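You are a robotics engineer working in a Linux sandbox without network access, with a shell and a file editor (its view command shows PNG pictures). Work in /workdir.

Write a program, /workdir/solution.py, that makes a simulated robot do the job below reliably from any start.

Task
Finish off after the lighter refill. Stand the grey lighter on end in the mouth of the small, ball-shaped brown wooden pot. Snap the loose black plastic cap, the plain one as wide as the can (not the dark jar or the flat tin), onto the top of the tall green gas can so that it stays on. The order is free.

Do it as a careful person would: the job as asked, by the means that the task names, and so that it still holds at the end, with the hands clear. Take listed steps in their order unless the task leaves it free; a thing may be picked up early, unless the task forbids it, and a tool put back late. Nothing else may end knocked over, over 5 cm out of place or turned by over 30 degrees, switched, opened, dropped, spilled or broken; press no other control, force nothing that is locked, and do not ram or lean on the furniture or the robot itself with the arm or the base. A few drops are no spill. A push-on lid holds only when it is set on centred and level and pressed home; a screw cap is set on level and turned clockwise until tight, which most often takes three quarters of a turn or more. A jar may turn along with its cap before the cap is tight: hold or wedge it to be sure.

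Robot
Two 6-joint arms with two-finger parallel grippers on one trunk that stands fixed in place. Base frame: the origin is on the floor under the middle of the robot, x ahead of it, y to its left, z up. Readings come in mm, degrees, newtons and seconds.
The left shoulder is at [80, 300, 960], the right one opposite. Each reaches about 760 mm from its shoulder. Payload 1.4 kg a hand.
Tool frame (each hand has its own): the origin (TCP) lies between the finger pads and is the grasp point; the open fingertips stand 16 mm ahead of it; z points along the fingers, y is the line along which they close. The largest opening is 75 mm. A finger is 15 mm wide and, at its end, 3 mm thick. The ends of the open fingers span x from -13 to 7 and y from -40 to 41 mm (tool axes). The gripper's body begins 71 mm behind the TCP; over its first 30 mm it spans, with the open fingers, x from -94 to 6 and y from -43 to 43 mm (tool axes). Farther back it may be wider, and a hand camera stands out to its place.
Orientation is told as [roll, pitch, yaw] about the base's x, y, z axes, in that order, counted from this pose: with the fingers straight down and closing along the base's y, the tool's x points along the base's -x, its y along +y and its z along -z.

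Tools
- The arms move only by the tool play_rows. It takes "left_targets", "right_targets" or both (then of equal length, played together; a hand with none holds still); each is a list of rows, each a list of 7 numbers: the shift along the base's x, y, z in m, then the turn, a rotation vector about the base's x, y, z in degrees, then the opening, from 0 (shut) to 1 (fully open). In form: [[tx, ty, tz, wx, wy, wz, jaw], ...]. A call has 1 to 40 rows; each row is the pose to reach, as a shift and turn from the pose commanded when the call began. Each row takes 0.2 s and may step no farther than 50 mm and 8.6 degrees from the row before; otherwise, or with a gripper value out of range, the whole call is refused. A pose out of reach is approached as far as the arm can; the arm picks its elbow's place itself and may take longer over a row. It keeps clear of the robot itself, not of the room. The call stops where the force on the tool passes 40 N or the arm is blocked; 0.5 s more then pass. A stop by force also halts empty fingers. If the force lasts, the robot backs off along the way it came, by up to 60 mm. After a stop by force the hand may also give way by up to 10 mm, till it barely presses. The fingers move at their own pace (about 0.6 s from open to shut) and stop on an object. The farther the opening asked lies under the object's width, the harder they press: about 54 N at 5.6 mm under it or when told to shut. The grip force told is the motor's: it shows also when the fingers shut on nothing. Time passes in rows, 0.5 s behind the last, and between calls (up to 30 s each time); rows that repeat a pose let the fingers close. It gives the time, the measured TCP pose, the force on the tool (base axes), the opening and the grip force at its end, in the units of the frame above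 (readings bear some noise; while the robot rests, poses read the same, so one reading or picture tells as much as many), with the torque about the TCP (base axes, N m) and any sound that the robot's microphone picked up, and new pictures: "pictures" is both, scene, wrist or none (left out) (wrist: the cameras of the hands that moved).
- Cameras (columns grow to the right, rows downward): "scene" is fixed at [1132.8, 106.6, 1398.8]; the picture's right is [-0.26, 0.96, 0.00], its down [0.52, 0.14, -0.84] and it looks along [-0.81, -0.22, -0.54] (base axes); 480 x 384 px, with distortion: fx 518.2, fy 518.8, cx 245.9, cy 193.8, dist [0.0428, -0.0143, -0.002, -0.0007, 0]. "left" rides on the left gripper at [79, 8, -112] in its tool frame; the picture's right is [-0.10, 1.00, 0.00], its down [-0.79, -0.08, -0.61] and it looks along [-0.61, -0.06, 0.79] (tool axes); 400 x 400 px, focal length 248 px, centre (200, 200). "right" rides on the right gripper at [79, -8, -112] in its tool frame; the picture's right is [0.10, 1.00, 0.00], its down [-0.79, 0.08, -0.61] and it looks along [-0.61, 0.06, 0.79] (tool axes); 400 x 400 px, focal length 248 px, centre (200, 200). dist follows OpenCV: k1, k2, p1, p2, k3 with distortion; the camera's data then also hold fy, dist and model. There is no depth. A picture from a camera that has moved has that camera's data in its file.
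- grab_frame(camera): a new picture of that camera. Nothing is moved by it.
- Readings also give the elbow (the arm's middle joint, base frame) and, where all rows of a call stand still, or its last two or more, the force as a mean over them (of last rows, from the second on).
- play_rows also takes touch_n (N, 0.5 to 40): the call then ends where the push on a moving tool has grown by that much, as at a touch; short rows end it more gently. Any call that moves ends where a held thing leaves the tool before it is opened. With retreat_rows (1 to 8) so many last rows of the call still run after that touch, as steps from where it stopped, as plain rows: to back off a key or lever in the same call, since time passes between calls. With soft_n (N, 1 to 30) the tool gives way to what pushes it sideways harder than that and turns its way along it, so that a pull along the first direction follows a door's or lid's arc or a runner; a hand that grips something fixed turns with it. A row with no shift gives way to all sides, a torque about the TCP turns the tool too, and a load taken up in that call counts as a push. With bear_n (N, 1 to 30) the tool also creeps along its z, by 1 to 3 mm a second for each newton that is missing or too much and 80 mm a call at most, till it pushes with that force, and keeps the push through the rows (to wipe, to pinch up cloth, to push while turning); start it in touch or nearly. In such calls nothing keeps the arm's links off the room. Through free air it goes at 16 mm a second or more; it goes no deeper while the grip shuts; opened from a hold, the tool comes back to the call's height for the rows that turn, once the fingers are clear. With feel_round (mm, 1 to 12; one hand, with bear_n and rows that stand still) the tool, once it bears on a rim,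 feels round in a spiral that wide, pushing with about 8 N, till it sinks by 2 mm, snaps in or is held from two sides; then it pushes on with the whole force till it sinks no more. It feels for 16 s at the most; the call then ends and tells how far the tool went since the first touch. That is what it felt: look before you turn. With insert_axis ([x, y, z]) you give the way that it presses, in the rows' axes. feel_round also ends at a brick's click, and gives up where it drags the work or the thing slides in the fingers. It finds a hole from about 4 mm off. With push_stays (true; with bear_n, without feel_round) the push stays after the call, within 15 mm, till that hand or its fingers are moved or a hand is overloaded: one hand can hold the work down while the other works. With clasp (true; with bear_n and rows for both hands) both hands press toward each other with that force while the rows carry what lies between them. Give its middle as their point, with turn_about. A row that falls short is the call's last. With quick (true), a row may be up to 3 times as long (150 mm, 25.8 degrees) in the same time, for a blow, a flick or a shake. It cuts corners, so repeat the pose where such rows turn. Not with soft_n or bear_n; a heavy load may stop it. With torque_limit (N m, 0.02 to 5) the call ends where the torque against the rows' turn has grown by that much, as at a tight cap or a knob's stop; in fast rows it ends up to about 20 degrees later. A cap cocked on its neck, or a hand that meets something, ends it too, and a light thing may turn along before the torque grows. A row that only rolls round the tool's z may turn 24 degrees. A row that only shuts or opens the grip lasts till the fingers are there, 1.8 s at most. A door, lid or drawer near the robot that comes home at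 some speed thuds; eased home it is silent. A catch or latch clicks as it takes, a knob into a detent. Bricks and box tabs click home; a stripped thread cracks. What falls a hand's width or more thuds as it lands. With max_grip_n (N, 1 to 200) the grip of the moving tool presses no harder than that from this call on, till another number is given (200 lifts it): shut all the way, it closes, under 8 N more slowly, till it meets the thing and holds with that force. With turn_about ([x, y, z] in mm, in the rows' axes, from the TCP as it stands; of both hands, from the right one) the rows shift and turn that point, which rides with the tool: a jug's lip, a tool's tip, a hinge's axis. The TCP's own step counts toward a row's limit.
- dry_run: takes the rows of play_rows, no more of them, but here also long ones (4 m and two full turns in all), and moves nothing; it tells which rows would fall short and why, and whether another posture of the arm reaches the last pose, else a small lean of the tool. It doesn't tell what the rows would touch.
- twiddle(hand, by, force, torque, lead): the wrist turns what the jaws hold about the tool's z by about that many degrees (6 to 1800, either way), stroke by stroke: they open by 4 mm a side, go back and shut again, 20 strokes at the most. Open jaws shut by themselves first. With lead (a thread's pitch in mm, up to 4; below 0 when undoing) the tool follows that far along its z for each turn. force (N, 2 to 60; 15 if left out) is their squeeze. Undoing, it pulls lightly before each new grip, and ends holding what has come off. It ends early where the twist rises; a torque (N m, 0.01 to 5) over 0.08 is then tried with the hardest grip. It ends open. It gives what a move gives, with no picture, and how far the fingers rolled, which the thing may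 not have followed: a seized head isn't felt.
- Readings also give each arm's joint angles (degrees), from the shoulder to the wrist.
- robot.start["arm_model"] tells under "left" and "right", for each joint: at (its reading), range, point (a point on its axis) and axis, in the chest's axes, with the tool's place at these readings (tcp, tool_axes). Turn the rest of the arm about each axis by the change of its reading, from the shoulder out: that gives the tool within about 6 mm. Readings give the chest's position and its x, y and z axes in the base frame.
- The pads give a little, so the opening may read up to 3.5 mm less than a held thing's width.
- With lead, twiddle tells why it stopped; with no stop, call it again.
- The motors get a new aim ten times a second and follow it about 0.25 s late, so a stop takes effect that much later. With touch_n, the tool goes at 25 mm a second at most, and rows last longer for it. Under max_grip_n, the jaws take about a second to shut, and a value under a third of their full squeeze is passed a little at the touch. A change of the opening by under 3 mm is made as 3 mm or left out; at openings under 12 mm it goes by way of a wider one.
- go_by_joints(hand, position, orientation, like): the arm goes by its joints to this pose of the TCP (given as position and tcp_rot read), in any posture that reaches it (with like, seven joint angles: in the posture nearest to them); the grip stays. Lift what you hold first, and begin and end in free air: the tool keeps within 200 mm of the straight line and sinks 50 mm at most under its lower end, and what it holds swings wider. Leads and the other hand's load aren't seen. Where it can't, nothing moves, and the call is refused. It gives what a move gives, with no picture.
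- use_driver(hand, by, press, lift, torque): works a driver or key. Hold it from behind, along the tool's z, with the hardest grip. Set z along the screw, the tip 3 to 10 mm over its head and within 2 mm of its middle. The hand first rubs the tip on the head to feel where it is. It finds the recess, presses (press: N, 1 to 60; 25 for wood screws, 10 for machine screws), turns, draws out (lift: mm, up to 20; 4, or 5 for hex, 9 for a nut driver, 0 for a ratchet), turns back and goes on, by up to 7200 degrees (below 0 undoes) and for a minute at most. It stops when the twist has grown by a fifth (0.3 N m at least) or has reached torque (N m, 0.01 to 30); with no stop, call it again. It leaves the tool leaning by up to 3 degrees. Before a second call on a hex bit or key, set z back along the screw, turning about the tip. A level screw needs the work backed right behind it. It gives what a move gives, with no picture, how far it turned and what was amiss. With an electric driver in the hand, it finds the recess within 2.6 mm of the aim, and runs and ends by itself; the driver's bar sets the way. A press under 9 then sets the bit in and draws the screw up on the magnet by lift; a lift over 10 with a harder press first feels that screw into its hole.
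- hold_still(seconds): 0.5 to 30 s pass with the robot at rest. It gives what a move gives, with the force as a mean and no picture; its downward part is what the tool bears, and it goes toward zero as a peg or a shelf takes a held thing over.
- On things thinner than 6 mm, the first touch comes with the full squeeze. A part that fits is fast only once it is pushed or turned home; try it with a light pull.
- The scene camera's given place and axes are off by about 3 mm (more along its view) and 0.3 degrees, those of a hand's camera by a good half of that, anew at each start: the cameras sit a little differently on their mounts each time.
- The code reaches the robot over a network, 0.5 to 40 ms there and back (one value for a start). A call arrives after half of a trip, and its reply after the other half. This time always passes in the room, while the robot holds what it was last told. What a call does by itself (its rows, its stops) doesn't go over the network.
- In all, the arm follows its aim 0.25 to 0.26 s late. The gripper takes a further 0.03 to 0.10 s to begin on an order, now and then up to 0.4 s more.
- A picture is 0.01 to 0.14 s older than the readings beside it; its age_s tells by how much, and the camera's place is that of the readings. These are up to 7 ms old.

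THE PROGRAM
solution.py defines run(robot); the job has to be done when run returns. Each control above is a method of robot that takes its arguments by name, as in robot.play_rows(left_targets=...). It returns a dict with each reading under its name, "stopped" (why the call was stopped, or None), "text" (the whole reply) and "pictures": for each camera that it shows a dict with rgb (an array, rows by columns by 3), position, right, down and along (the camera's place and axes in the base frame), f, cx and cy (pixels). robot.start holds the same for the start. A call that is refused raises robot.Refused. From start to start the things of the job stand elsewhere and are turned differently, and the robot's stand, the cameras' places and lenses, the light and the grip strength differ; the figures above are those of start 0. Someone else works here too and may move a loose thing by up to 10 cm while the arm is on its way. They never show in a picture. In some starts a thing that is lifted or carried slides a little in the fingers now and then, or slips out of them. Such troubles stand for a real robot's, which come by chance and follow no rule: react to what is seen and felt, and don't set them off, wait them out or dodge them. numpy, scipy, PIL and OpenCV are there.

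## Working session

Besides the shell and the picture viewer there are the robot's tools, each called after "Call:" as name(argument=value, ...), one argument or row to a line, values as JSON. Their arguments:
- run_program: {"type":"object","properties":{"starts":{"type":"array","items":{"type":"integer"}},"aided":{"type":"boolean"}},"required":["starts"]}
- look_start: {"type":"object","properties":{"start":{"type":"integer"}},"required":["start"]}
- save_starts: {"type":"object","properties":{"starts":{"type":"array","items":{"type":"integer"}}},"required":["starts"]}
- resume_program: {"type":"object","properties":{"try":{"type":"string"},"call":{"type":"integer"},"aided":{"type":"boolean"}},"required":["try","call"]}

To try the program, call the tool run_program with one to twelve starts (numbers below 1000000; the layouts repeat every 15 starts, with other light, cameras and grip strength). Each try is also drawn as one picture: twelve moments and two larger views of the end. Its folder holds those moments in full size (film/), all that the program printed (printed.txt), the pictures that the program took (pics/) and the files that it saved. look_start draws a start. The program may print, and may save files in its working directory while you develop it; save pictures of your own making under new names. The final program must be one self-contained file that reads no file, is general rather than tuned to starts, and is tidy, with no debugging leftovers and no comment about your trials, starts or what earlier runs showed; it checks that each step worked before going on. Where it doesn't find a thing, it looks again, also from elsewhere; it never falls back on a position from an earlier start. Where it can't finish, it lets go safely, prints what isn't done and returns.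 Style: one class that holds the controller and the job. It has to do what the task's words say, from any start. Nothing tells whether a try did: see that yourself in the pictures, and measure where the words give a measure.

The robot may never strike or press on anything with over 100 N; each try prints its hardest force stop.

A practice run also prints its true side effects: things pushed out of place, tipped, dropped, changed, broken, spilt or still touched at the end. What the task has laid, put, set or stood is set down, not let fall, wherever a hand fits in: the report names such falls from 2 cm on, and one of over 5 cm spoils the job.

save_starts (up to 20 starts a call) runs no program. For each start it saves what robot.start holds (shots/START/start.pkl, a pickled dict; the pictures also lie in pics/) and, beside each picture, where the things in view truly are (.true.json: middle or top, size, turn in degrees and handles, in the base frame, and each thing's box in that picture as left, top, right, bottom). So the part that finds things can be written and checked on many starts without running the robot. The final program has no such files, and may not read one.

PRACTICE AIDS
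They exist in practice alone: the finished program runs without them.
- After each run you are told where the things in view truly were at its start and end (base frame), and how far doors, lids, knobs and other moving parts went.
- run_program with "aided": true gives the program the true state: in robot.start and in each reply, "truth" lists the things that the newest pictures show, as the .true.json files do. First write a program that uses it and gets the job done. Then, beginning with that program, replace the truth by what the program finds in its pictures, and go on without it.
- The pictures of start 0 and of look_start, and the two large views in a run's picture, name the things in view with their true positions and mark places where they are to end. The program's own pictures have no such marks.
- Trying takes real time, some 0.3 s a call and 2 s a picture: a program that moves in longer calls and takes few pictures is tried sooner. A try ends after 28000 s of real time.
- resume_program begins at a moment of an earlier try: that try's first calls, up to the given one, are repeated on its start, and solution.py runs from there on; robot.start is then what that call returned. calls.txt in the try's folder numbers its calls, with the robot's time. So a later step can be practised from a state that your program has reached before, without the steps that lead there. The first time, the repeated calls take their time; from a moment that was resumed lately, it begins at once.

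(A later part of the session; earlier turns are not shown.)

Call:
run_program(
  starts=[317581,293613,583161,166522,276113,240759,809201,490318],
)

```text
start 317581: the program ran to its end; ended at 197 s after 113 calls; force stops 0; side effects: none; picture: runs/060_start317581/film.png
truly, at the start (base frame, mm): pocket lighter middle [478.0, 45.0, 768.0], turned -85.0 degrees; small wooden pot middle [586.0, -285.0, 784.0], turned -130.0 degrees; butane can middle [499.0, 113.0, 857.0], turned -75.0 degrees; square file middle [433.0, 267.0, 763.0], turned -65.0 degrees; mechanical pencil middle [499.0, 219.0, 764.0], turned -48.0 degrees; steel micro spatula middle [465.0, 155.0, 762.0], turned 6.0 degrees; stubby screwdriver middle [562.0, 221.0, 770.0], turned 14.0 degrees; ballpoint pen middle [566.0, 215.0, 765.0], turned -94.0 degrees; clipper lever middle [604.0, 291.0, 767.0], turned to -0.0 degrees (shut 0.0, open 360.0); nail clipper middle [605.0, 293.0, 765.0], turned -109.0 degrees; brass spacer middle [618.0, 331.0, 764.0], turned 16.0 degrees; thick filling nozzle middle [450.0, 78.0, 767.0], turned 0.0 degrees; chewing gum pack middle [617.0, 234.0, 764.0], turned -39.0 degrees; splitter lead middle [580.0, 142.0, 764.0]; splitter lead middle [588.0, 138.0, 764.0]; splitter socket middle [552.0, 97.0, 765.0], turned 82.0 degrees
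truly, at the end (base frame, mm): pocket lighter middle [588.0, -285.0, 804.0], turned -86.0 degrees; small wooden pot middle [586.0, -285.0, 784.0], turned -130.0 degrees; butane can middle [499.0, 113.0, 857.0], turned -75.0 degrees; can cap middle [499.0, 113.0, 959.0], turned 10.0 degrees; square file middle [433.0, 267.0, 763.0], turned -65.0 degrees; mechanical pencil middle [499.0, 219.0, 764.0], turned -48.0 degrees; stubby screwdriver middle [562.0, 221.0, 770.0], turned 14.0 degrees; ballpoint pen middle [566.0, 215.0, 765.0], turned -94.0 degrees; clipper lever middle [604.0, 291.0, 767.0], turned to -0.0 degrees (shut 0.0, open 360.0); nail clipper middle [605.0, 293.0, 765.0], turned -109.0 degrees; splitter lead middle [580.0, 142.0, 764.0]; splitter socket middle [552.0, 97.0, 765.0], turned 82.0 degrees; paper tissue strip middle [480.0, 26.0, 761.0], its own corners [[427.0, -143.0, 760.0], [523.0, -143.0, 760.0], [545.0, 195.0, 772.0], [441.0, 179.0, 763.0]], 100% lying open; splitter lead middle [588.0, 138.0, 764.0]; chewing gum pack middle [617.0, 234.0, 764.0], turned -39.0 degrees; splitter socket middle [565.0, 95.0, 765.0], turned 88.0 degrees
truly, parts that move: clipper lever turns from 0 (shut) to 360 (open) degrees: -0 at the start, -0 to -0 on the way, -0 at the end; valve stem slides from 0 (shut) to 2 (open) mm: -0 at the start, -0 to -0 on the way, -0 at the end; gas lever slides from 0 (shut) to 3 (open) mm: -0 at the start, -0 to -0 on the way, -0 at the end; spark wheel turns from 0 (shut) to 360 (open) degrees: 0 at the start, 0 to 0 on the way, 0 at the end; torch button slides from 0 (shut) to 2 (open) mm: -0 at the start, -0 to -0 on the way, -0 at the end
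t 197.3 calls 113 pics 45 cpu 22

start 293613: the program ran to its end; ended at 193 s after 116 calls; force stops 0; side effects: none; picture: runs/060_start293613/film.png
truly, at the start (base frame, mm): pocket lighter middle [478.0, 45.0, 768.0], turned -85.0 degrees; small wooden pot middle [635.0, -175.0, 784.0], turned -178.0 degrees; butane can middle [499.0, 113.0, 857.0], turned -75.0 degrees; square file middle [433.0, 267.0, 763.0], turned -65.0 degrees; mechanical pencil middle [499.0, 219.0, 764.0], turned -48.0 degrees; steel micro spatula middle [465.0, 155.0, 762.0], turned 6.0 degrees; stubby screwdriver middle [562.0, 221.0, 770.0], turned 14.0 degrees; ballpoint pen middle [566.0, 215.0, 765.0], turned -94.0 degrees; clipper lever middle [604.0, 291.0, 767.0], turned to -0.0 degrees (shut 0.0, open 360.0); nail clipper middle [605.0, 293.0, 765.0], turned -109.0 degrees; brass spacer middle [618.0, 331.0, 764.0], turned 16.0 degrees; thick filling nozzle middle [450.0, 78.0, 767.0], turned 0.0 degrees; chewing gum pack middle [617.0, 234.0, 764.0], turned -39.0 degrees; splitter lead middle [580.0, 142.0, 764.0]; splitter lead middle [588.0, 138.0, 764.0]; splitter socket middle [552.0, 97.0, 765.0], turned 82.0 degrees
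truly, at the end (base frame, mm): pocket lighter middle [635.0, -175.0, 804.0], turned -74.0 degrees; small wooden pot middle [635.0, -175.0, 784.0], turned -178.0 degrees; butane can middle [500.0, 113.0, 857.0], turned -76.0 degrees; can cap middle [499.0, 112.0, 959.0], turned 15.0 degrees; mechanical pencil middle [499.0, 219.0, 764.0], turned -48.0 degrees; stubby screwdriver middle [562.0, 221.0, 770.0], turned 14.0 degrees; ballpoint pen middle [566.0, 215.0, 765.0], turned -94.0 degrees; clipper lever middle [604.0, 291.0, 767.0], turned to -0.0 degrees (shut 0.0, open 360.0); nail clipper middle [605.0, 293.0, 765.0], turned -109.0 degrees; splitter lead middle [580.0, 142.0, 764.0]; splitter socket middle [552.0, 97.0, 765.0], turned 82.0 degrees; paper tissue strip middle [480.0, 26.0, 761.0], its own corners [[427.0, -143.0, 760.0], [523.0, -143.0, 760.0], [545.0, 195.0, 771.0], [441.0, 179.0, 763.0]], 100% lying open; splitter lead middle [588.0, 138.0, 764.0]; chewing gum pack middle [617.0, 234.0, 764.0], turned -39.0 degrees; splitter socket middle [565.0, 95.0, 765.0], turned 88.0 degrees; thin gold ring middle [583.0, 118.0, 762.0], turned 19.0 degrees
truly, parts that move: clipper lever turns from 0 (shut) to 360 (open) degrees: -0 at the start, -0 to -0 on the way, -0 at the end; gas lever slides from 0 (shut) to 3 (open) mm: -0 at the start, -0 to -0 on the way, -0 at the end; torch button slides from 0 (shut) to 2 (open) mm: -0 at the start, -0 to -0 on the way, -0 at the end; spark wheel turns from 0 (shut) to 360 (open) degrees: 0 at the start, 0 to 0 on the way, 0 at the end; valve stem slides from 0 (shut) to 2 (open) mm: -0 at the start, -0 to -0 on the way, -0 at the end
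t 192.7 calls 116 pics 47 cpu 23

start 583161: the program ran to its end; ended at 187 s after 109 calls; force stops 0; side effects: none; picture: runs/060_start583161/film.png
truly, at the start (base frame, mm): pocket lighter middle [478.0, 45.0, 768.0], turned -85.0 degrees; small wooden pot middle [681.0, -198.0, 784.0], turned 80.0 degrees; butane can middle [499.0, 113.0, 857.0], turned -75.0 degrees; square file middle [433.0, 267.0, 763.0], turned -65.0 degrees; mechanical pencil middle [499.0, 219.0, 764.0], turned -48.0 degrees; steel micro spatula middle [465.0, 155.0, 762.0], turned 6.0 degrees; stubby screwdriver middle [562.0, 221.0, 770.0], turned 14.0 degrees; ballpoint pen middle [566.0, 215.0, 765.0], turned -94.0 degrees; clipper lever middle [604.0, 291.0, 767.0], turned to -0.0 degrees (shut 0.0, open 360.0); nail clipper middle [605.0, 293.0, 765.0], turned -109.0 degrees; brass spacer middle [618.0, 331.0, 764.0], turned 16.0 degrees; thick filling nozzle middle [450.0, 78.0, 767.0], turned 0.0 degrees; chewing gum pack middle [617.0, 234.0, 764.0], turned -39.0 degrees; splitter lead middle [580.0, 142.0, 764.0]; splitter lead middle [588.0, 138.0, 764.0]; splitter socket middle [552.0, 97.0, 765.0], turned 82.0 degrees
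truly, at the end (base frame, mm): pocket lighter middle [681.0, -198.0, 804.0], turned -77.0 degrees; small wooden pot middle [681.0, -198.0, 784.0], turned 80.0 degrees; butane can middle [500.0, 111.0, 857.0], turned -76.0 degrees; can cap middle [500.0, 111.0, 959.0], turned 10.0 degrees; square file middle [433.0, 267.0, 763.0], turned -65.0 degrees; mechanical pencil middle [499.0, 219.0, 764.0], turned -48.0 degrees; stubby screwdriver middle [562.0, 221.0, 770.0], turned 14.0 degrees; ballpoint pen middle [566.0, 215.0, 765.0], turned -94.0 degrees; clipper lever middle [604.0, 291.0, 767.0], turned to -0.0 degrees (shut 0.0, open 360.0); splitter lead middle [580.0, 142.0, 764.0]; splitter socket middle [552.0, 97.0, 765.0], turned 82.0 degrees; nail clipper middle [605.0, 293.0, 765.0], turned -109.0 degrees; paper tissue strip middle [480.0, 26.0, 761.0], its own corners [[427.0, -143.0, 760.0], [522.0, -144.0, 760.0], [546.0, 195.0, 771.0], [441.0, 179.0, 763.0]], 100% lying open; splitter lead middle [588.0, 138.0, 764.0]; chewing gum pack middle [617.0, 234.0, 764.0], turned -39.0 degrees; splitter socket middle [565.0, 95.0, 765.0], turned 88.0 degrees
truly, parts that move: clipper lever turns from 0 (shut) to 360 (open) degrees: -0 at the start, -0 to -0 on the way, -0 at the end; gas lever slides from 0 (shut) to 3 (open) mm: -0 at the start, -0 to -0 on the way, -0 at the end; spark wheel turns from 0 (shut) to 360 (open) degrees: 0 at the start, 0 to 0 on the way, 0 at the end; valve stem slides from 0 (shut) to 2 (open) mm: -0 at the start, -0 to -0 on the way, -0 at the end; torch button slides from 0 (shut) to 2 (open) mm: -0 at the start, -0 to -0 on the way, -0 at the end
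t 187.4 calls 109 pics 44 cpu 20

start 166522: the program ran to its end; ended at 189 s after 108 calls; force stops 0; side effects: none; picture: runs/060_start166522/film.png
truly, at the start (base frame, mm): pocket lighter middle [478.0, 45.0, 768.0], turned -85.0 degrees; small wooden pot middle [647.0, -277.0, 784.0], turned -46.0 degrees; butane can middle [499.0, 113.0, 857.0], turned -75.0 degrees; square file middle [433.0, 267.0, 763.0], turned -65.0 degrees; mechanical pencil middle [499.0, 219.0, 764.0], turned -48.0 degrees; steel micro spatula middle [465.0, 155.0, 762.0], turned 6.0 degrees; stubby screwdriver middle [562.0, 221.0, 770.0], turned 14.0 degrees; ballpoint pen middle [566.0, 215.0, 765.0], turned -94.0 degrees; clipper lever middle [604.0, 291.0, 767.0], turned to -0.0 degrees (shut 0.0, open 360.0); nail clipper middle [605.0, 293.0, 765.0], turned -109.0 degrees; thick filling nozzle middle [450.0, 78.0, 767.0], turned 0.0 degrees; brass spacer middle [618.0, 331.0, 764.0], turned 16.0 degrees; chewing gum pack middle [617.0, 234.0, 764.0], turned -39.0 degrees; splitter lead middle [580.0, 142.0, 764.0]; splitter lead middle [588.0, 138.0, 764.0]; splitter socket middle [552.0, 97.0, 765.0], turned 82.0 degrees
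truly, at the end (base frame, mm): pocket lighter middle [646.0, -276.0, 804.0], turned -84.0 degrees; small wooden pot middle [647.0, -277.0, 784.0], turned -46.0 degrees; butane can middle [500.0, 114.0, 857.0], turned -75.0 degrees; can cap middle [499.0, 114.0, 959.0], turned 11.0 degrees; square file middle [433.0, 267.0, 763.0], turned -65.0 degrees; mechanical pencil middle [499.0, 219.0, 764.0], turned -48.0 degrees; stubby screwdriver middle [562.0, 221.0, 770.0], turned 14.0 degrees; ballpoint pen middle [566.0, 215.0, 765.0], turned -94.0 degrees; spark wheel middle [646.0, -279.0, 843.0], turned to 0.0 degrees (shut 0.0, open 360.0); clipper lever middle [604.0, 291.0, 767.0], turned to -0.0 degrees (shut 0.0, open 360.0); nail clipper middle [605.0, 293.0, 765.0], turned -109.0 degrees; splitter lead middle [580.0, 142.0, 764.0]; splitter socket middle [552.0, 97.0, 765.0], turned 82.0 degrees; paper tissue strip middle [480.0, 26.0, 761.0], its own corners [[427.0, -143.0, 760.0], [523.0, -143.0, 760.0], [545.0, 195.0, 772.0], [441.0, 179.0, 763.0]], 100% lying open; splitter lead middle [588.0, 138.0, 764.0]; chewing gum pack middle [617.0, 234.0, 764.0], turned -39.0 degrees
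truly, parts that move: clipper lever turns from 0 (shut) to 360 (open) degrees: -0 at the start, -0 to -0 on the way, -0 at the end; gas lever slides from 0 (shut) to 3 (open) mm: -0 at the start, -0 to -0 on the way, -0 at the end; spark wheel turns from 0 (shut) to 360 (open) degrees: 0 at the start, 0 to 0 on the way, 0 at the end; valve stem slides from 0 (shut) to 2 (open) mm: -0 at the start, -0 to -0 on the way, -0 at the end; torch button slides from 0 (shut) to 2 (open) mm: -0 at the start, -0 to -0 on the way, -0 at the end
t 188.7 calls 108 pics 43 cpu 19

start 276113: the program ran to its end; ended at 185 s after 111 calls; force stops 0; side effects: none; picture: runs/060_start276113/film.png
truly, at the start (base frame, mm): pocket lighter middle [478.0, 45.0, 768.0], turned -85.0 degrees; small wooden pot middle [653.0, -243.0, 784.0], turned -151.0 degrees; butane can middle [499.0, 113.0, 857.0], turned -75.0 degrees; square file middle [433.0, 267.0, 763.0], turned -65.0 degrees; mechanical pencil middle [499.0, 219.0, 764.0], turned -48.0 degrees; steel micro spatula middle [465.0, 155.0, 762.0], turned 6.0 degrees; stubby screwdriver middle [562.0, 221.0, 770.0], turned 14.0 degrees; ballpoint pen middle [566.0, 215.0, 765.0], turned -94.0 degrees; clipper lever middle [604.0, 291.0, 767.0], turned to -0.0 degrees (shut 0.0, open 360.0); nail clipper middle [605.0, 293.0, 765.0], turned -109.0 degrees; brass spacer middle [618.0, 331.0, 764.0], turned 16.0 degrees; chewing gum pack middle [617.0, 234.0, 764.0], turned -39.0 degrees; thick filling nozzle middle [450.0, 78.0, 767.0], turned 0.0 degrees; splitter lead middle [580.0, 142.0, 764.0]; splitter lead middle [588.0, 138.0, 764.0]; splitter socket middle [552.0, 97.0, 765.0], turned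 82.0 degrees
truly, at the end (base frame, mm): pocket lighter middle [652.0, -242.0, 804.0], turned -80.0 degrees; small wooden pot middle [653.0, -243.0, 784.0], turned -151.0 degrees; butane can middle [499.0, 113.0, 857.0], turned -75.0 degrees; can cap middle [500.0, 113.0, 959.0], turned 22.0 degrees; square file middle [433.0, 267.0, 763.0], turned -65.0 degrees; steel micro spatula middle [465.0, 155.0, 762.0], turned 6.0 degrees; mechanical pencil middle [499.0, 219.0, 764.0], turned -48.0 degrees; stubby screwdriver middle [562.0, 221.0, 770.0], turned 14.0 degrees; ballpoint pen middle [566.0, 215.0, 765.0], turned -94.0 degrees; clipper lever middle [604.0, 291.0, 767.0], turned to -0.0 degrees (shut 0.0, open 360.0); paper tissue strip middle [478.0, 28.0, 761.0], its own corners [[428.0, -142.0, 760.0], [523.0, -140.0, 760.0], [541.0, 198.0, 770.0], [437.0, 181.0, 761.0]], 100% lying open; splitter lead middle [580.0, 142.0, 764.0]; splitter socket middle [552.0, 97.0, 765.0], turned 82.0 degrees; nail clipper middle [605.0, 293.0, 765.0], turned -109.0 degrees; splitter lead middle [588.0, 138.0, 764.0]; chewing gum pack middle [617.0, 234.0, 764.0], turned -39.0 degrees
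truly, parts that move: clipper lever turns from 0 (shut) to 360 (open) degrees: -0 at the start, -0 to -0 on the way, -0 at the end; smoked box lid turns from 0 (shut) to 110 (open) degrees: -0 at the start, -0 to -0 on the way, -0 at the end; gas lever slides from 0 (shut) to 3 (open) mm: -0 at the start, -0 to -0 on the way, -0 at the end; spark wheel turns from 0 (shut) to 360 (open) degrees: 0 at the start, 0 to 0 on the way, 0 at the end; valve stem slides from 0 (shut) to 2 (open) mm: -0 at the start, -0 to -0 on the way, -0 at the end; torch button slides from 0 (shut) to 2 (open) mm: -0 at the start, -0 to -0 on the way, -0 at the end
t 184.9 calls 111 pics 45 cpu 20

start 240759: the program ran to its end; ended at 337 s after 142 calls; force stops 0; side effects: none; picture: runs/060_start240759/film.png
truly, at the start (base frame, mm): pocket lighter middle [478.0, 45.0, 768.0], turned -85.0 degrees; small wooden pot middle [572.0, -202.0, 784.0], turned -33.0 degrees; butane can middle [499.0, 113.0, 857.0], turned -75.0 degrees; square file middle [433.0, 267.0, 763.0], turned -65.0 degrees; mechanical pencil middle [499.0, 219.0, 764.0], turned -48.0 degrees; steel micro spatula middle [465.0, 155.0, 762.0], turned 6.0 degrees; stubby screwdriver middle [562.0, 221.0, 770.0], turned 14.0 degrees; ballpoint pen middle [566.0, 215.0, 765.0], turned -94.0 degrees; clipper lever middle [604.0, 291.0, 767.0], turned to -0.0 degrees (shut 0.0, open 360.0); nail clipper middle [605.0, 293.0, 765.0], turned -109.0 degrees; brass spacer middle [618.0, 331.0, 764.0], turned 16.0 degrees; thick filling nozzle middle [450.0, 78.0, 767.0], turned 0.0 degrees; chewing gum pack middle [617.0, 234.0, 764.0], turned -39.0 degrees; splitter lead middle [580.0, 142.0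, 764.0]; splitter lead middle [588.0, 138.0, 764.0]; splitter socket middle [552.0, 97.0, 765.0], turned 82.0 degrees
truly, at the end (base frame, mm): pocket lighter middle [478.0, 45.0, 768.0], turned -85.0 degrees; small wooden pot middle [572.0, -202.0, 784.0], turned -33.0 degrees; butane can middle [499.0, 113.0, 857.0], turned -75.0 degrees; can cap middle [499.0, 112.0, 959.0], turned 10.0 degrees; square file middle [433.0, 267.0, 763.0], turned -65.0 degrees; steel micro spatula middle [465.0, 155.0, 762.0], turned 6.0 degrees; mechanical pencil middle [499.0, 219.0, 764.0], turned -48.0 degrees; stubby screwdriver middle [562.0, 221.0, 770.0], turned 14.0 degrees; ballpoint pen middle [566.0, 215.0, 765.0], turned -94.0 degrees; clipper lever middle [604.0, 291.0, 767.0], turned to -0.0 degrees (shut 0.0, open 360.0); splitter lead middle [580.0, 142.0, 764.0]; splitter socket middle [552.0, 97.0, 765.0], turned 82.0 degrees; paper tissue strip middle [480.0, 26.0, 761.0], its own corners [[427.0, -143.0, 760.0], [523.0, -143.0, 760.0], [545.0, 195.0, 771.0], [441.0, 179.0, 763.0]], 100% lying open; nail clipper middle [605.0, 293.0, 765.0], turned -109.0 degrees; spark wheel middle [517.0, 46.0, 768.0], turned to 0.0 degrees (shut 0.0, open 360.0); splitter lead middle [588.0, 138.0, 764.0]
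truly, parts that move: clipper lever turns from 0 (shut) to 360 (open) degrees: -0 at the start, -0 to -0 on the way, -0 at the end; spark wheel turns from 0 (shut) to 360 (open) degrees: 0 at the start, 0 to 0 on the way, 0 at the end; valve stem slides from 0 (shut) to 2 (open) mm: -0 at the start, -0 to -0 on the way, -0 at the end; gas lever slides from 0 (shut) to 3 (open) mm: -0 at the start, -0 to -0 on the way, -0 at the end; torch button slides from 0 (shut) to 2 (open) mm: -0 at the start, -0 to -0 on the way, -0 at the end
Setback: the lighter is not to be seen.
Setback: the lighter is not to be seen.
Setback: the lighter is not to be seen.
Setback: the lighter is not to be seen.
Setback: the lighter is not to be seen.
Setback: the lighter is not to be seen.
Setback: the lighter is not to be seen.
Not done: the lighter does not stand in the pot.
t 337.1 calls 142 pics 69 cpu 148

start 809201: the program ran to its end; ended at 190 s after 112 calls; force stops 0; side effects: none; picture: runs/060_start809201/film.png
truly, at the start (base frame, mm): pocket lighter middle [478.0, 45.0, 768.0], turned -85.0 degrees; small wooden pot middle [546.0, -257.0, 784.0], turned 24.0 degrees; butane can middle [499.0, 113.0, 857.0], turned -75.0 degrees; square file middle [433.0, 267.0, 763.0], turned -65.0 degrees; mechanical pencil middle [499.0, 219.0, 764.0], turned -48.0 degrees; steel micro spatula middle [465.0, 155.0, 762.0], turned 6.0 degrees; stubby screwdriver middle [562.0, 221.0, 770.0], turned 14.0 degrees; ballpoint pen middle [566.0, 215.0, 765.0], turned -94.0 degrees; clipper lever middle [604.0, 291.0, 767.0], turned to -0.0 degrees (shut 0.0, open 360.0); nail clipper middle [605.0, 293.0, 765.0], turned -109.0 degrees; brass spacer middle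 [618.0, 331.0, 764.0], turned 16.0 degrees; thick filling nozzle middle [450.0, 78.0, 767.0], turned 0.0 degrees; chewing gum pack middle [617.0, 234.0, 764.0], turned -39.0 degrees; splitter lead middle [580.0, 142.0, 764.0]; splitter lead middle [588.0, 138.0, 764.0]; splitter socket middle [552.0, 97.0, 765.0], turned 82.0 degrees
truly, at the end (base frame, mm): pocket lighter middle [547.0, -257.0, 804.0], turned -83.0 degrees; small wooden pot middle [546.0, -257.0, 784.0], turned 24.0 degrees; butane can middle [500.0, 113.0, 857.0], turned -75.0 degrees; can cap middle [500.0, 113.0, 959.0], turned 10.0 degrees; square file middle [433.0, 267.0, 763.0], turned -65.0 degrees; spark wheel middle [548.0, -259.0, 843.0], turned to 0.0 degrees (shut 0.0, open 360.0); mechanical pencil middle [499.0, 219.0, 764.0], turned -48.0 degrees; stubby screwdriver middle [562.0, 221.0, 770.0], turned 14.0 degrees; thick filling nozzle middle [451.0, 78.0, 767.0], turned 9.0 degrees; ballpoint pen middle [566.0, 215.0, 765.0], turned -94.0 degrees; clipper lever middle [604.0, 291.0, 767.0], turned to -0.0 degrees (shut 0.0, open 360.0); nail clipper middle [605.0, 293.0, 765.0], turned -109.0 degrees; splitter lead middle [580.0, 142.0, 764.0]; paper tissue strip middle [481.0, 30.0, 762.0], its own corners [[434.0, -139.0, 760.0], [529.0, -136.0, 760.0], [537.0, 200.0, 769.0], [434.0, 177.0, 761.0]], 100% lying open; splitter socket middle [552.0, 97.0, 765.0], turned 82.0 degrees; splitter lead middle [588.0, 138.0, 764.0]
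truly, parts that move: clipper lever turns from 0 (shut) to 360 (open) degrees: -0 at the start, -0 to -0 on the way, -0 at the end; spark wheel turns from 0 (shut) to 360 (open) degrees: 0 at the start, 0 to 0 on the way, 0 at the end; valve stem slides from 0 (shut) to 2 (open) mm: -0 at the start, -0 to -0 on the way, -0 at the end; gas lever slides from 0 (shut) to 3 (open) mm: -0 at the start, -0 to -0 on the way, -0 at the end; torch button slides from 0 (shut) to 2 (open) mm: -0 at the start, -0 to -0 on the way, -0 at the end
t 189.9 calls 112 pics 44 cpu 20

start 490318: the program ran to its end; ended at 192 s after 109 calls; force stops 0; side effects: none; picture: runs/060_start490318/film.png
truly, at the start (base frame, mm): pocket lighter middle [528.0, 95.0, 768.0], turned -85.0 degrees; small wooden pot middle [636.0, -224.0, 784.0], turned 173.0 degrees; butane can middle [549.0, 163.0, 857.0], turned -75.0 degrees; square file middle [483.0, 317.0, 763.0], turned -65.0 degrees; mechanical pencil middle [549.0, 269.0, 764.0], turned -48.0 degrees; stubby screwdriver middle [612.0, 271.0, 770.0], turned 14.0 degrees; thick filling nozzle middle [500.0, 128.0, 767.0], turned 0.0 degrees; ballpoint pen middle [616.0, 265.0, 765.0], turned -94.0 degrees; paper tissue strip middle [530.0, 76.0, 761.0], its own corners [[477.0, -93.0, 760.0], [573.0, -93.0, 760.0], [595.0, 245.0, 771.0], [491.0, 229.0, 763.0]], 100% lying open; splitter lead middle [630.0, 192.0, 764.0]; splitter socket middle [602.0, 147.0, 765.0], turned 82.0 degrees; clipper lever middle [654.0, 341.0, 767.0], turned to -0.0 degrees (shut 0.0, open 360.0); nail clipper middle [655.0, 343.0, 765.0], turned -109.0 degrees; splitter lead middle [638.0, 188.0, 764.0]; splitter socket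 middle [615.0, 145.0, 765.0], turned 88.0 degrees; chewing gum pack middle [667.0, 284.0, 764.0], turned -39.0 degrees
truly, at the end (base frame, mm): pocket lighter middle [637.0, -225.0, 804.0], turned -75.0 degrees; small wooden pot middle [636.0, -224.0, 784.0], turned 173.0 degrees; butane can middle [551.0, 168.0, 857.0], turned -76.0 degrees; can cap middle [551.0, 168.0, 959.0], turned -3.0 degrees; square file middle [483.0, 317.0, 763.0], turned -65.0 degrees; spark wheel middle [637.0, -227.0, 843.0], turned to 0.0 degrees (shut 0.0, open 360.0); stubby screwdriver middle [612.0, 271.0, 770.0], turned 14.0 degrees; paper tissue strip middle [529.0, 75.0, 762.0], its own corners [[471.0, -92.0, 761.0], [566.0, -94.0, 760.0], [600.0, 237.0, 772.0], [497.0, 228.0, 763.0]], 100% lying open; ballpoint pen middle [616.0, 265.0, 765.0], turned -94.0 degrees; splitter socket middle [602.0, 147.0, 765.0], turned 82.0 degrees; push pin middle [536.0, 54.0, 765.0], turned 74.0 degrees; splitter lead middle [630.0, 192.0, 764.0]; splitter socket middle [615.0, 145.0, 765.0], turned 88.0 degrees; splitter lead middle [638.0, 188.0, 764.0]; thin gold ring middle [633.0, 168.0, 762.0], turned 19.0 degrees; clipper lever middle [654.0, 341.0, 767.0], turned to -0.0 degrees (shut 0.0, open 360.0)
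truly, parts that move: clipper lever turns from 0 (shut) to 360 (open) degrees: -0 at the start, -0 to -0 on the way, -0 at the end; gas lever slides from 0 (shut) to 3 (open) mm: -0 at the start, -0 to -0 on the way, -0 at the end; spark wheel turns from 0 (shut) to 360 (open) degrees: 0 at the start, 0 to 0 on the way, 0 at the end; upper ear cup turns from 0 (shut) to 60 (open) degrees: -0 at the start, -0 to -0 on the way, -0 at the end; valve stem slides from 0 (shut) to 2 (open) mm: -0 at the start, -0 to -0 on the way, -0 at the end
t 192.3 calls 109 pics 44 cpu 21
```

```bash
cd /workdir; mkdir -p keep/src_060; cp src/* keep/src_060/; grep -E "lighter|overlook" runs/060_start240759/log.txt | cut -c1-170 | head -40; grep -c "== tap" runs/060_*/log.txt; python3 dev/sh.py 060_start240759 3 1.3 2-20
```

```text
== fetch_lighter []
== find ['lighter']
== overlook ['right']
   [3 right] search lighter NO merit 0.91 m 0.91 sh 1.00 sur 0.3 tw [-0.0, -0.0, -1.2]
== overlook ['right']
   [5 right] search lighter NO merit 0.91 m 0.91 sh 1.00 sur 0.2 tw [-0.0, -0.0, 0.9]
== overlook ['right']
   [7 right] search lighter NO merit 0.22 m 0.79 sh 1.00 sur 0.5 tw [3.9, 1.5, -2.5]
== overlook ['right']
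   [9 right] search lighter NO merit 0.94 m 0.94 sh 1.00 sur 1.1 tw [-2.0, -21.2, 1.6]
== overlook ['right']
   [11 right] search lighter NO merit 0.18 m 0.60 sh 1.00 sur 0.2 tw [-1.7, 1.9, -0.7]
== overlook ['right']
   [13 right] search lighter NO merit 0.11 m 0.47 sh 1.00 sur 0.6 tw [-0.9, -5.5, -2.8]
== overlook ['right']
   [15 right] search lighter NO merit 0.08 m 0.49 sh 1.00 sur 0.3 tw [-0.9, -6.3, -1.1]
!! Setback: the lighter is not to be seen.
== fetch_lighter []
== find ['lighter']
== overlook ['right']
   [17 right] search lighter NO merit 0.87 m 0.87 sh 1.00 sur 0.4 tw [-5.3, -1.0, 0.7]
== overlook ['right']
   [19 right] search lighter NO merit 0.83 m 0.83 sh 1.00 sur 0.6 tw [1.2, 2.5, 1.5]
== overlook ['right']
   [21 right] search lighter NO merit 0.22 m 0.72 sh 1.00 sur 0.9 tw [10.8, 4.8, -0.0]
== overlook ['right']
   [23 right] search lighter NO merit 0.92 m 0.92 sh 1.00 sur 0.4 tw [-0.0, -0.1, 1.5]
== overlook ['right']
   [25 right] search lighter NO merit 0.21 m 0.63 sh 1.00 sur 0.5 tw [-1.3, -3.9, 0.5]
== overlook ['right']
   [27 right] search lighter NO merit 0.11 m 0.50 sh 1.00 sur 0.5 tw [-1.1, -7.1, -1.7]
== overlook ['right']
   [29 right] search lighter NO merit 0.08 m 0.50 sh 1.00 sur 0.4 tw [0.9, -6.6, -1.8]
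!! Setback: the lighter is not to be seen.
== fetch_lighter []
== find ['lighter']
== overlook ['right']
   [31 right] search lighter NO merit 0.89 m 0.89 sh 1.00 sur 0.7 tw [-7.4, -12.0, 2.1]
== overlook ['right']
   [33 right] search lighter NO merit 0.85 m 0.85 sh 1.00 sur 0.7 tw [-1.1, 3.8, 2.7]
runs/060_start166522/log.txt:1
runs/060_start240759/log.txt:1
runs/060_start276113/log.txt:1
runs/060_start293613/log.txt:1
runs/060_start317581/log.txt:1
runs/060_start490318/log.txt:1
runs/060_start583161/log.txt:1
runs/060_start809201/log.txt:1
```

View /workdir/v/a.png

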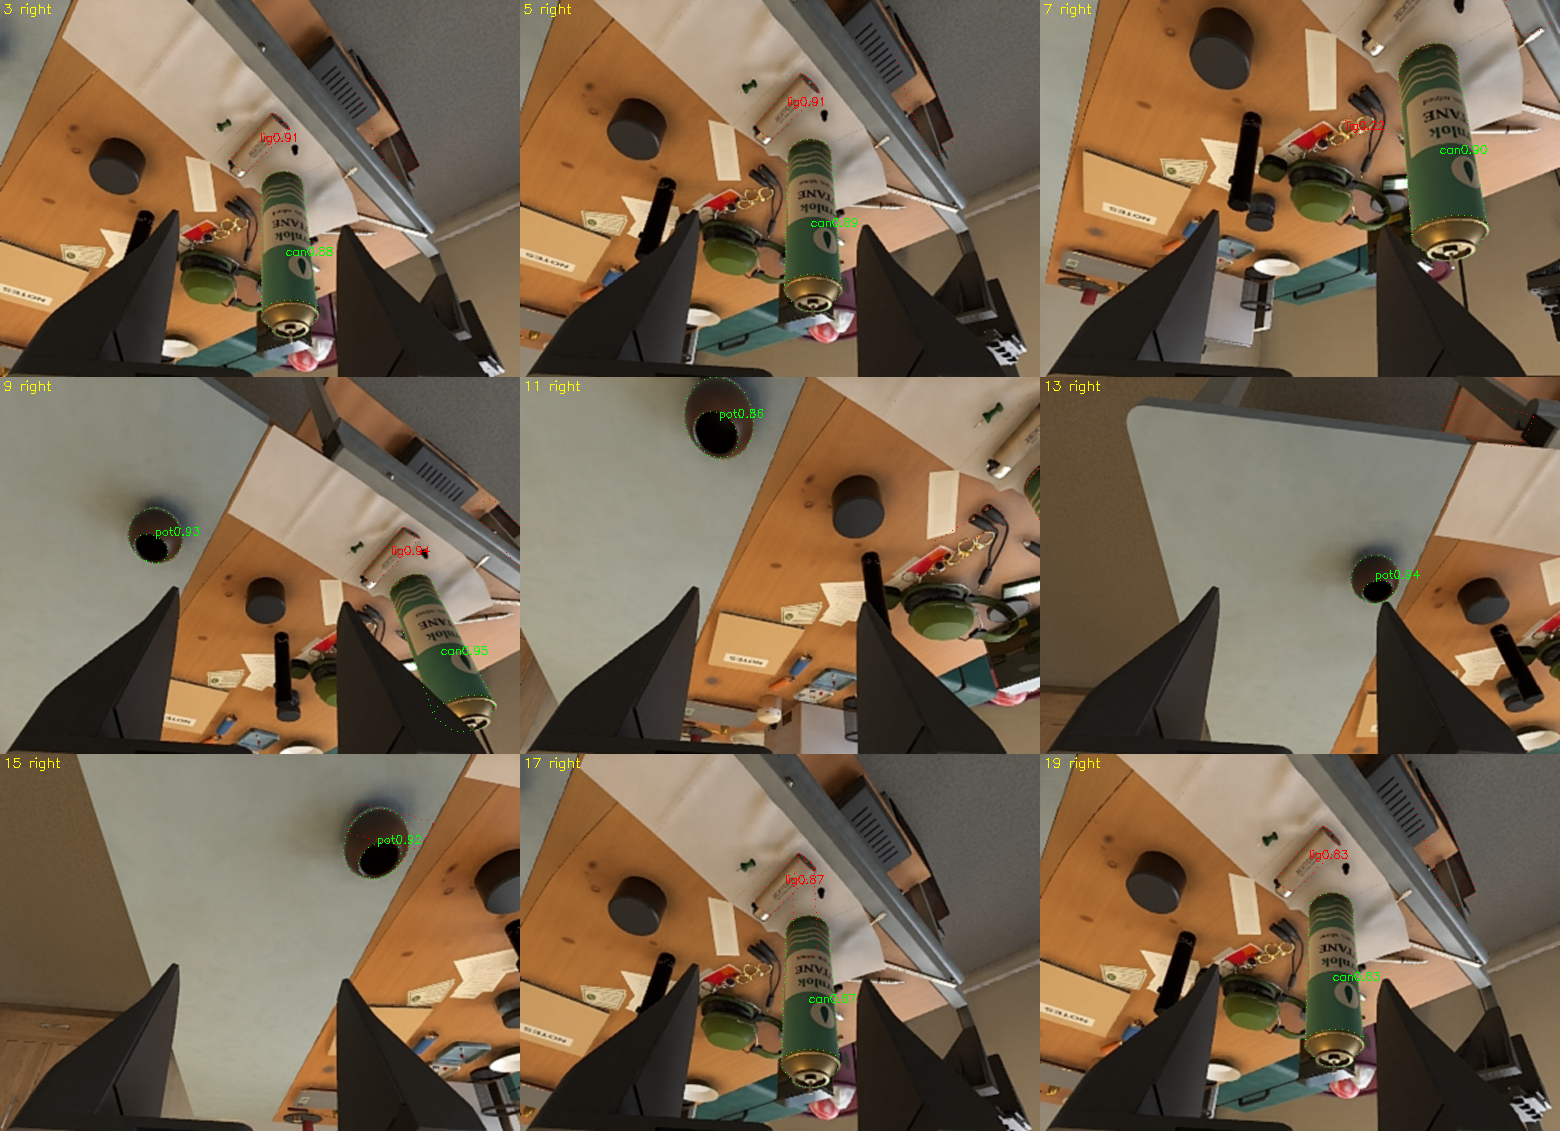

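```bash
cd /workdir; head -12 runs/060_start240759/log.txt | cut -c1-170; grep -h "scene\] search torch" runs/060_*/log.txt | cut -c1-150; python3 dev/sh.py 060_start240759 1 2 1
```

```text
   [1 scene] search can ok merit 0.88 m 0.88 sh 1.00 sur 1.0 tw [27.9, 8.0, 10.1] at [498.3, 115.0, 869.0]
   [1 scene] search cap NO merit 0.80 m 0.80 sh 1.00 sur 0.2 tw [-0.4, -0.6, 1.6]
   [1 scene] search pot ok merit 0.95 m 0.95 sh 1.00 sur 0.8 tw [-28.1, -25.1, -12.5] at [571.1, -202.0, 785.0]
   [1 scene] search torch ok merit 0.77 m 0.77 sh 1.00 sur 1.1 tw [-8.2, -3.0, 20.3] at [420.7, 54.9, 818.4]
== fetch_lighter []
== find ['lighter']
== overlook ['right']
#2 t=5.9 play_rows right n=22  [403.4, -12.5, 994.1] [0.0, -17.5, 39.8] w 75.0 F [-2.7, -3.3, -1.3]   | miss [-2.0, 0.2, -0.9]
   [3 right] track can ok merit 0.88 m 0.88 sh 1.00 sur 1.1 tw [10.2, 9.2, 9.7] at [500.1, 116.8, 869.0]
   [3 right] search lighter NO merit 0.91 m 0.91 sh 1.00 sur 0.3 tw [-0.0, -0.0, -1.2]
== overlook ['right']
#4 t=11.0 play_rows right n=5  [413.8, -3.5, 999.9] [-1.2, -22.9, 40.5] w 75.0 F [4.4, 3.0, 1.9]   | miss [-1.1, -0.3, -1.1]
   [1 scene] search torch ok merit 0.97 m 0.97 sh 1.00 sur 1.3 tw [5.4, -8.8, 29.8] at [664.3, 13.6, 818.4]
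   [1 scene] search torch ok merit 0.77 m 0.77 sh 1.00 sur 1.1 tw [-8.2, -3.0, 20.3] at [420.7, 54.9, 818.4]
   [1 scene] search torch ok merit 0.87 m 0.87 sh 1.00 sur 1.2 tw [5.6, 6.6, 31.3] at [663.5, 12.6, 818.4]
   [1 scene] search torch ok merit 1.00 m 1.00 sh 1.00 sur 1.4 tw [3.9, -22.5, 34.3] at [666.9, 19.8, 818.4]
   [1 scene] search torch ok merit 0.96 m 0.96 sh 1.00 sur 0.9 tw [1.7, -3.0, 24.6] at [667.8, 17.5, 818.4]
   [1 scene] search torch ok merit 0.85 m 0.85 sh 1.00 sur 0.3 tw [-4.4, -18.2, 2.1] at [706.1, 35.5, 818.4]
   [1 scene] search torch ok merit 0.99 m 0.99 sh 1.00 sur 1.6 tw [25.1, -34.7, 36.3] at [669.3, 19.3, 818.4]
   [1 scene] search torch NO merit 0.62 m 0.62 sh 0.57 sur 0.4 tw [16.0, -3.5, 4.7]
```

View /workdir/v/a.png

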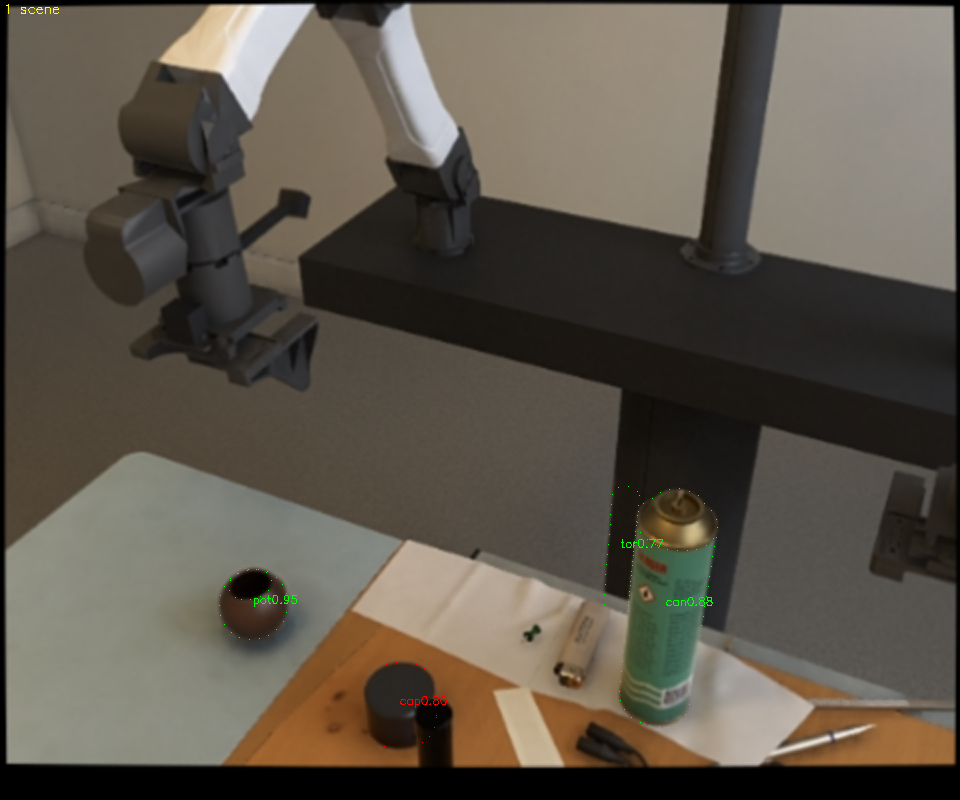

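```bash
cd /workdir; cat dev/sc.py; cat dev/sw.py; ls shots | wc -l; ls runs/*/calls.pkl | wc -l; nproc
```

```text
"""sc.py : first scene search on all saved starts; prints misses, wrong finds and low merits"""
from lib import *
import lib,json,os
def truth(s):
    d=json.load(open(f'/workdir/shots/{s}/pics/000_scene.true.json')); d=d if isinstance(d,list) else next(v for v in d.values() if isinstance(v,list))
    return {t['name']:t for t in d}
LAY={s:(np.array(truth(s)['butane can']['centre'][:2],float),np.array(truth(s)['small wooden pot']['centre'][:2],float)) for s in range(15)}
class R:
    def __init__(s,n): s.start=pickle.load(open(f'/workdir/shots/{n}/start.pkl','rb'))
    def grab_frame(s,camera): return s.start
_l=lib.locate; M={}
def loc(view,name,*a,**k):
    f=M[name]=_l(view,name,*a,**k); return f
lib.locate=loc
def one(n):
    r=R(n); j=Job(r); j.observe('scene',['can','pot','cap','torch']); can,pot=LAY[n%15]; o=[]
    for name,p in dict(can=can,pot=pot,cap=can+[101,-163],torch=can+[166,-96]).items():
        e=np.hypot(*(M[name].pose[1][:2]-p))
        if name not in j.places: o.append(f'{name} miss {M[name].merit:.2f} e{e:.0f}')
        elif np.hypot(*(j.places[name][1][:2]-p))>15: o.append(f'{name} WRONG {M[name].merit:.2f} {j.places[name][1][:2].round()} e{e:.0f}')
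    return n,r.start['pictures']['scene']['position'].round(),o
if __name__=='__main__':
    from multiprocessing import Pool
    A=Pool(2).map(one,sorted(int(d) for d in os.listdir('/workdir/shots')))
    for a in A:
        if a[2]: print(*a)
    print(len(A))
"""sw.py : search merits of cap and pot, true and best false, in scene shots and in wrist overlooks of runs"""
from sc import *
import re
class Q(R):
    def __init__(s,start): s.start=s.now=start
    def grab_frame(s,camera): return s.now
def test(j,cam,lay,potted,tag):
    can,pot=LAY[lay]; out=[]; keep=dict(j.places),j.state.copy(),j.covariance.copy()
    for name,p in dict(cap=can+[101,-163],pot=pot).items():
        if name=='pot' and 'pot' in keep[0]:
            j.state=keep[1].copy(); v=j.look(cam); j.aim_camera(v); x=mouth_light(v,keep[0]['pot'])
            if x: out.append((tag,cam!='scene','full' if potted else 'empty',True,x,(x,0)))
        if name=='pot' and potted: continue
        v=j.look(cam); res=[]
        j.state=keep[1].copy(); j.aim_camera(v); px=project(v,np.array([[*p,TABLE+20]]))[0]; vis=sample(cv2.erode(v.free,np.ones((41,41)),borderValue=0),px)[0]>.99
        for rep in range(2):
            j.places,j.state,j.covariance={k:q for k,q in keep[0].items() if k=='can'},keep[1].copy(),keep[2].copy()
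            j.search(v,name); f=M[name]
            if not hasattr(f,'pose'): break
            j.aim_camera(v); right=np.hypot(*(f.prior.pose[1][:2]-p))<55
            res.append((right,f.merit,f.prior.pose[1][:2].round()))
            if not right: break
            j.state=keep[1].copy(); j.aim_camera(v); blank_out(v,name,f.pose)
        out.append((tag,cam!='scene',name,vis,max([m for r,m,_ in res if r],default=0),max([(m,q.tolist()) for r,m,q in res if not r],default=(0,0))))
    return out
def shot(n): return test(Job(R(n)),'scene',n%15,False,n)
def runs(d):
    L=pickle.load(open(d+'/calls.pkl','rb')); T=open(d+'/log.txt').read(); n=int(d.split('start')[1]); out=[]
    N=[int(x)+1 for x in re.findall(r'== overlook[^\n]*\n(?:#[^\n]*\n)*?#(\d+)[^\n]*\n(?!#)',T)]; sl=int(re.search(r'== stand_lighter.*?#(\d+)',T,re.S).group(1))
    for k,cam,p,rd,_ in frames(L):
        if k in N[:4]:
            q=Q(L['start']); j=Job(q); j.observe('scene',['can','pot','cap']); j.reading=rd; q.now={'pictures':{cam:p}}; j.observe(cam)
            out+=test(j,cam,n%15,k>sl,f'{d[14:]}:{k}')
    return out
if __name__=='__main__':
    from multiprocessing import Pool
    P=Pool(2); A=sum(P.map(shot,sorted(int(d) for d in os.listdir('/workdir/shots')))+P.map(runs,sorted(glob.glob('/workdir/runs/02[679]*'))),[])
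    for wrist in (False,True):
        for name in ('cap','pot','full','empty')[:2+2*wrist]:
            B=[a for a in A if a[1]==wrist and a[2]==name]
            print('wrist' if wrist else 'scene',name,len(B),'\n  true low',[(a[0],round(float(a[4]),2)) for a in sorted((a for a in B if a[3]),key=lambda a:a[4])[:7]],'\n  false high',[(a[0],round(float(a[5][0]),2),a[5][1]) for a in sorted(B,key=lambda a:-a[5][0])[:5]])
75
149
2
```

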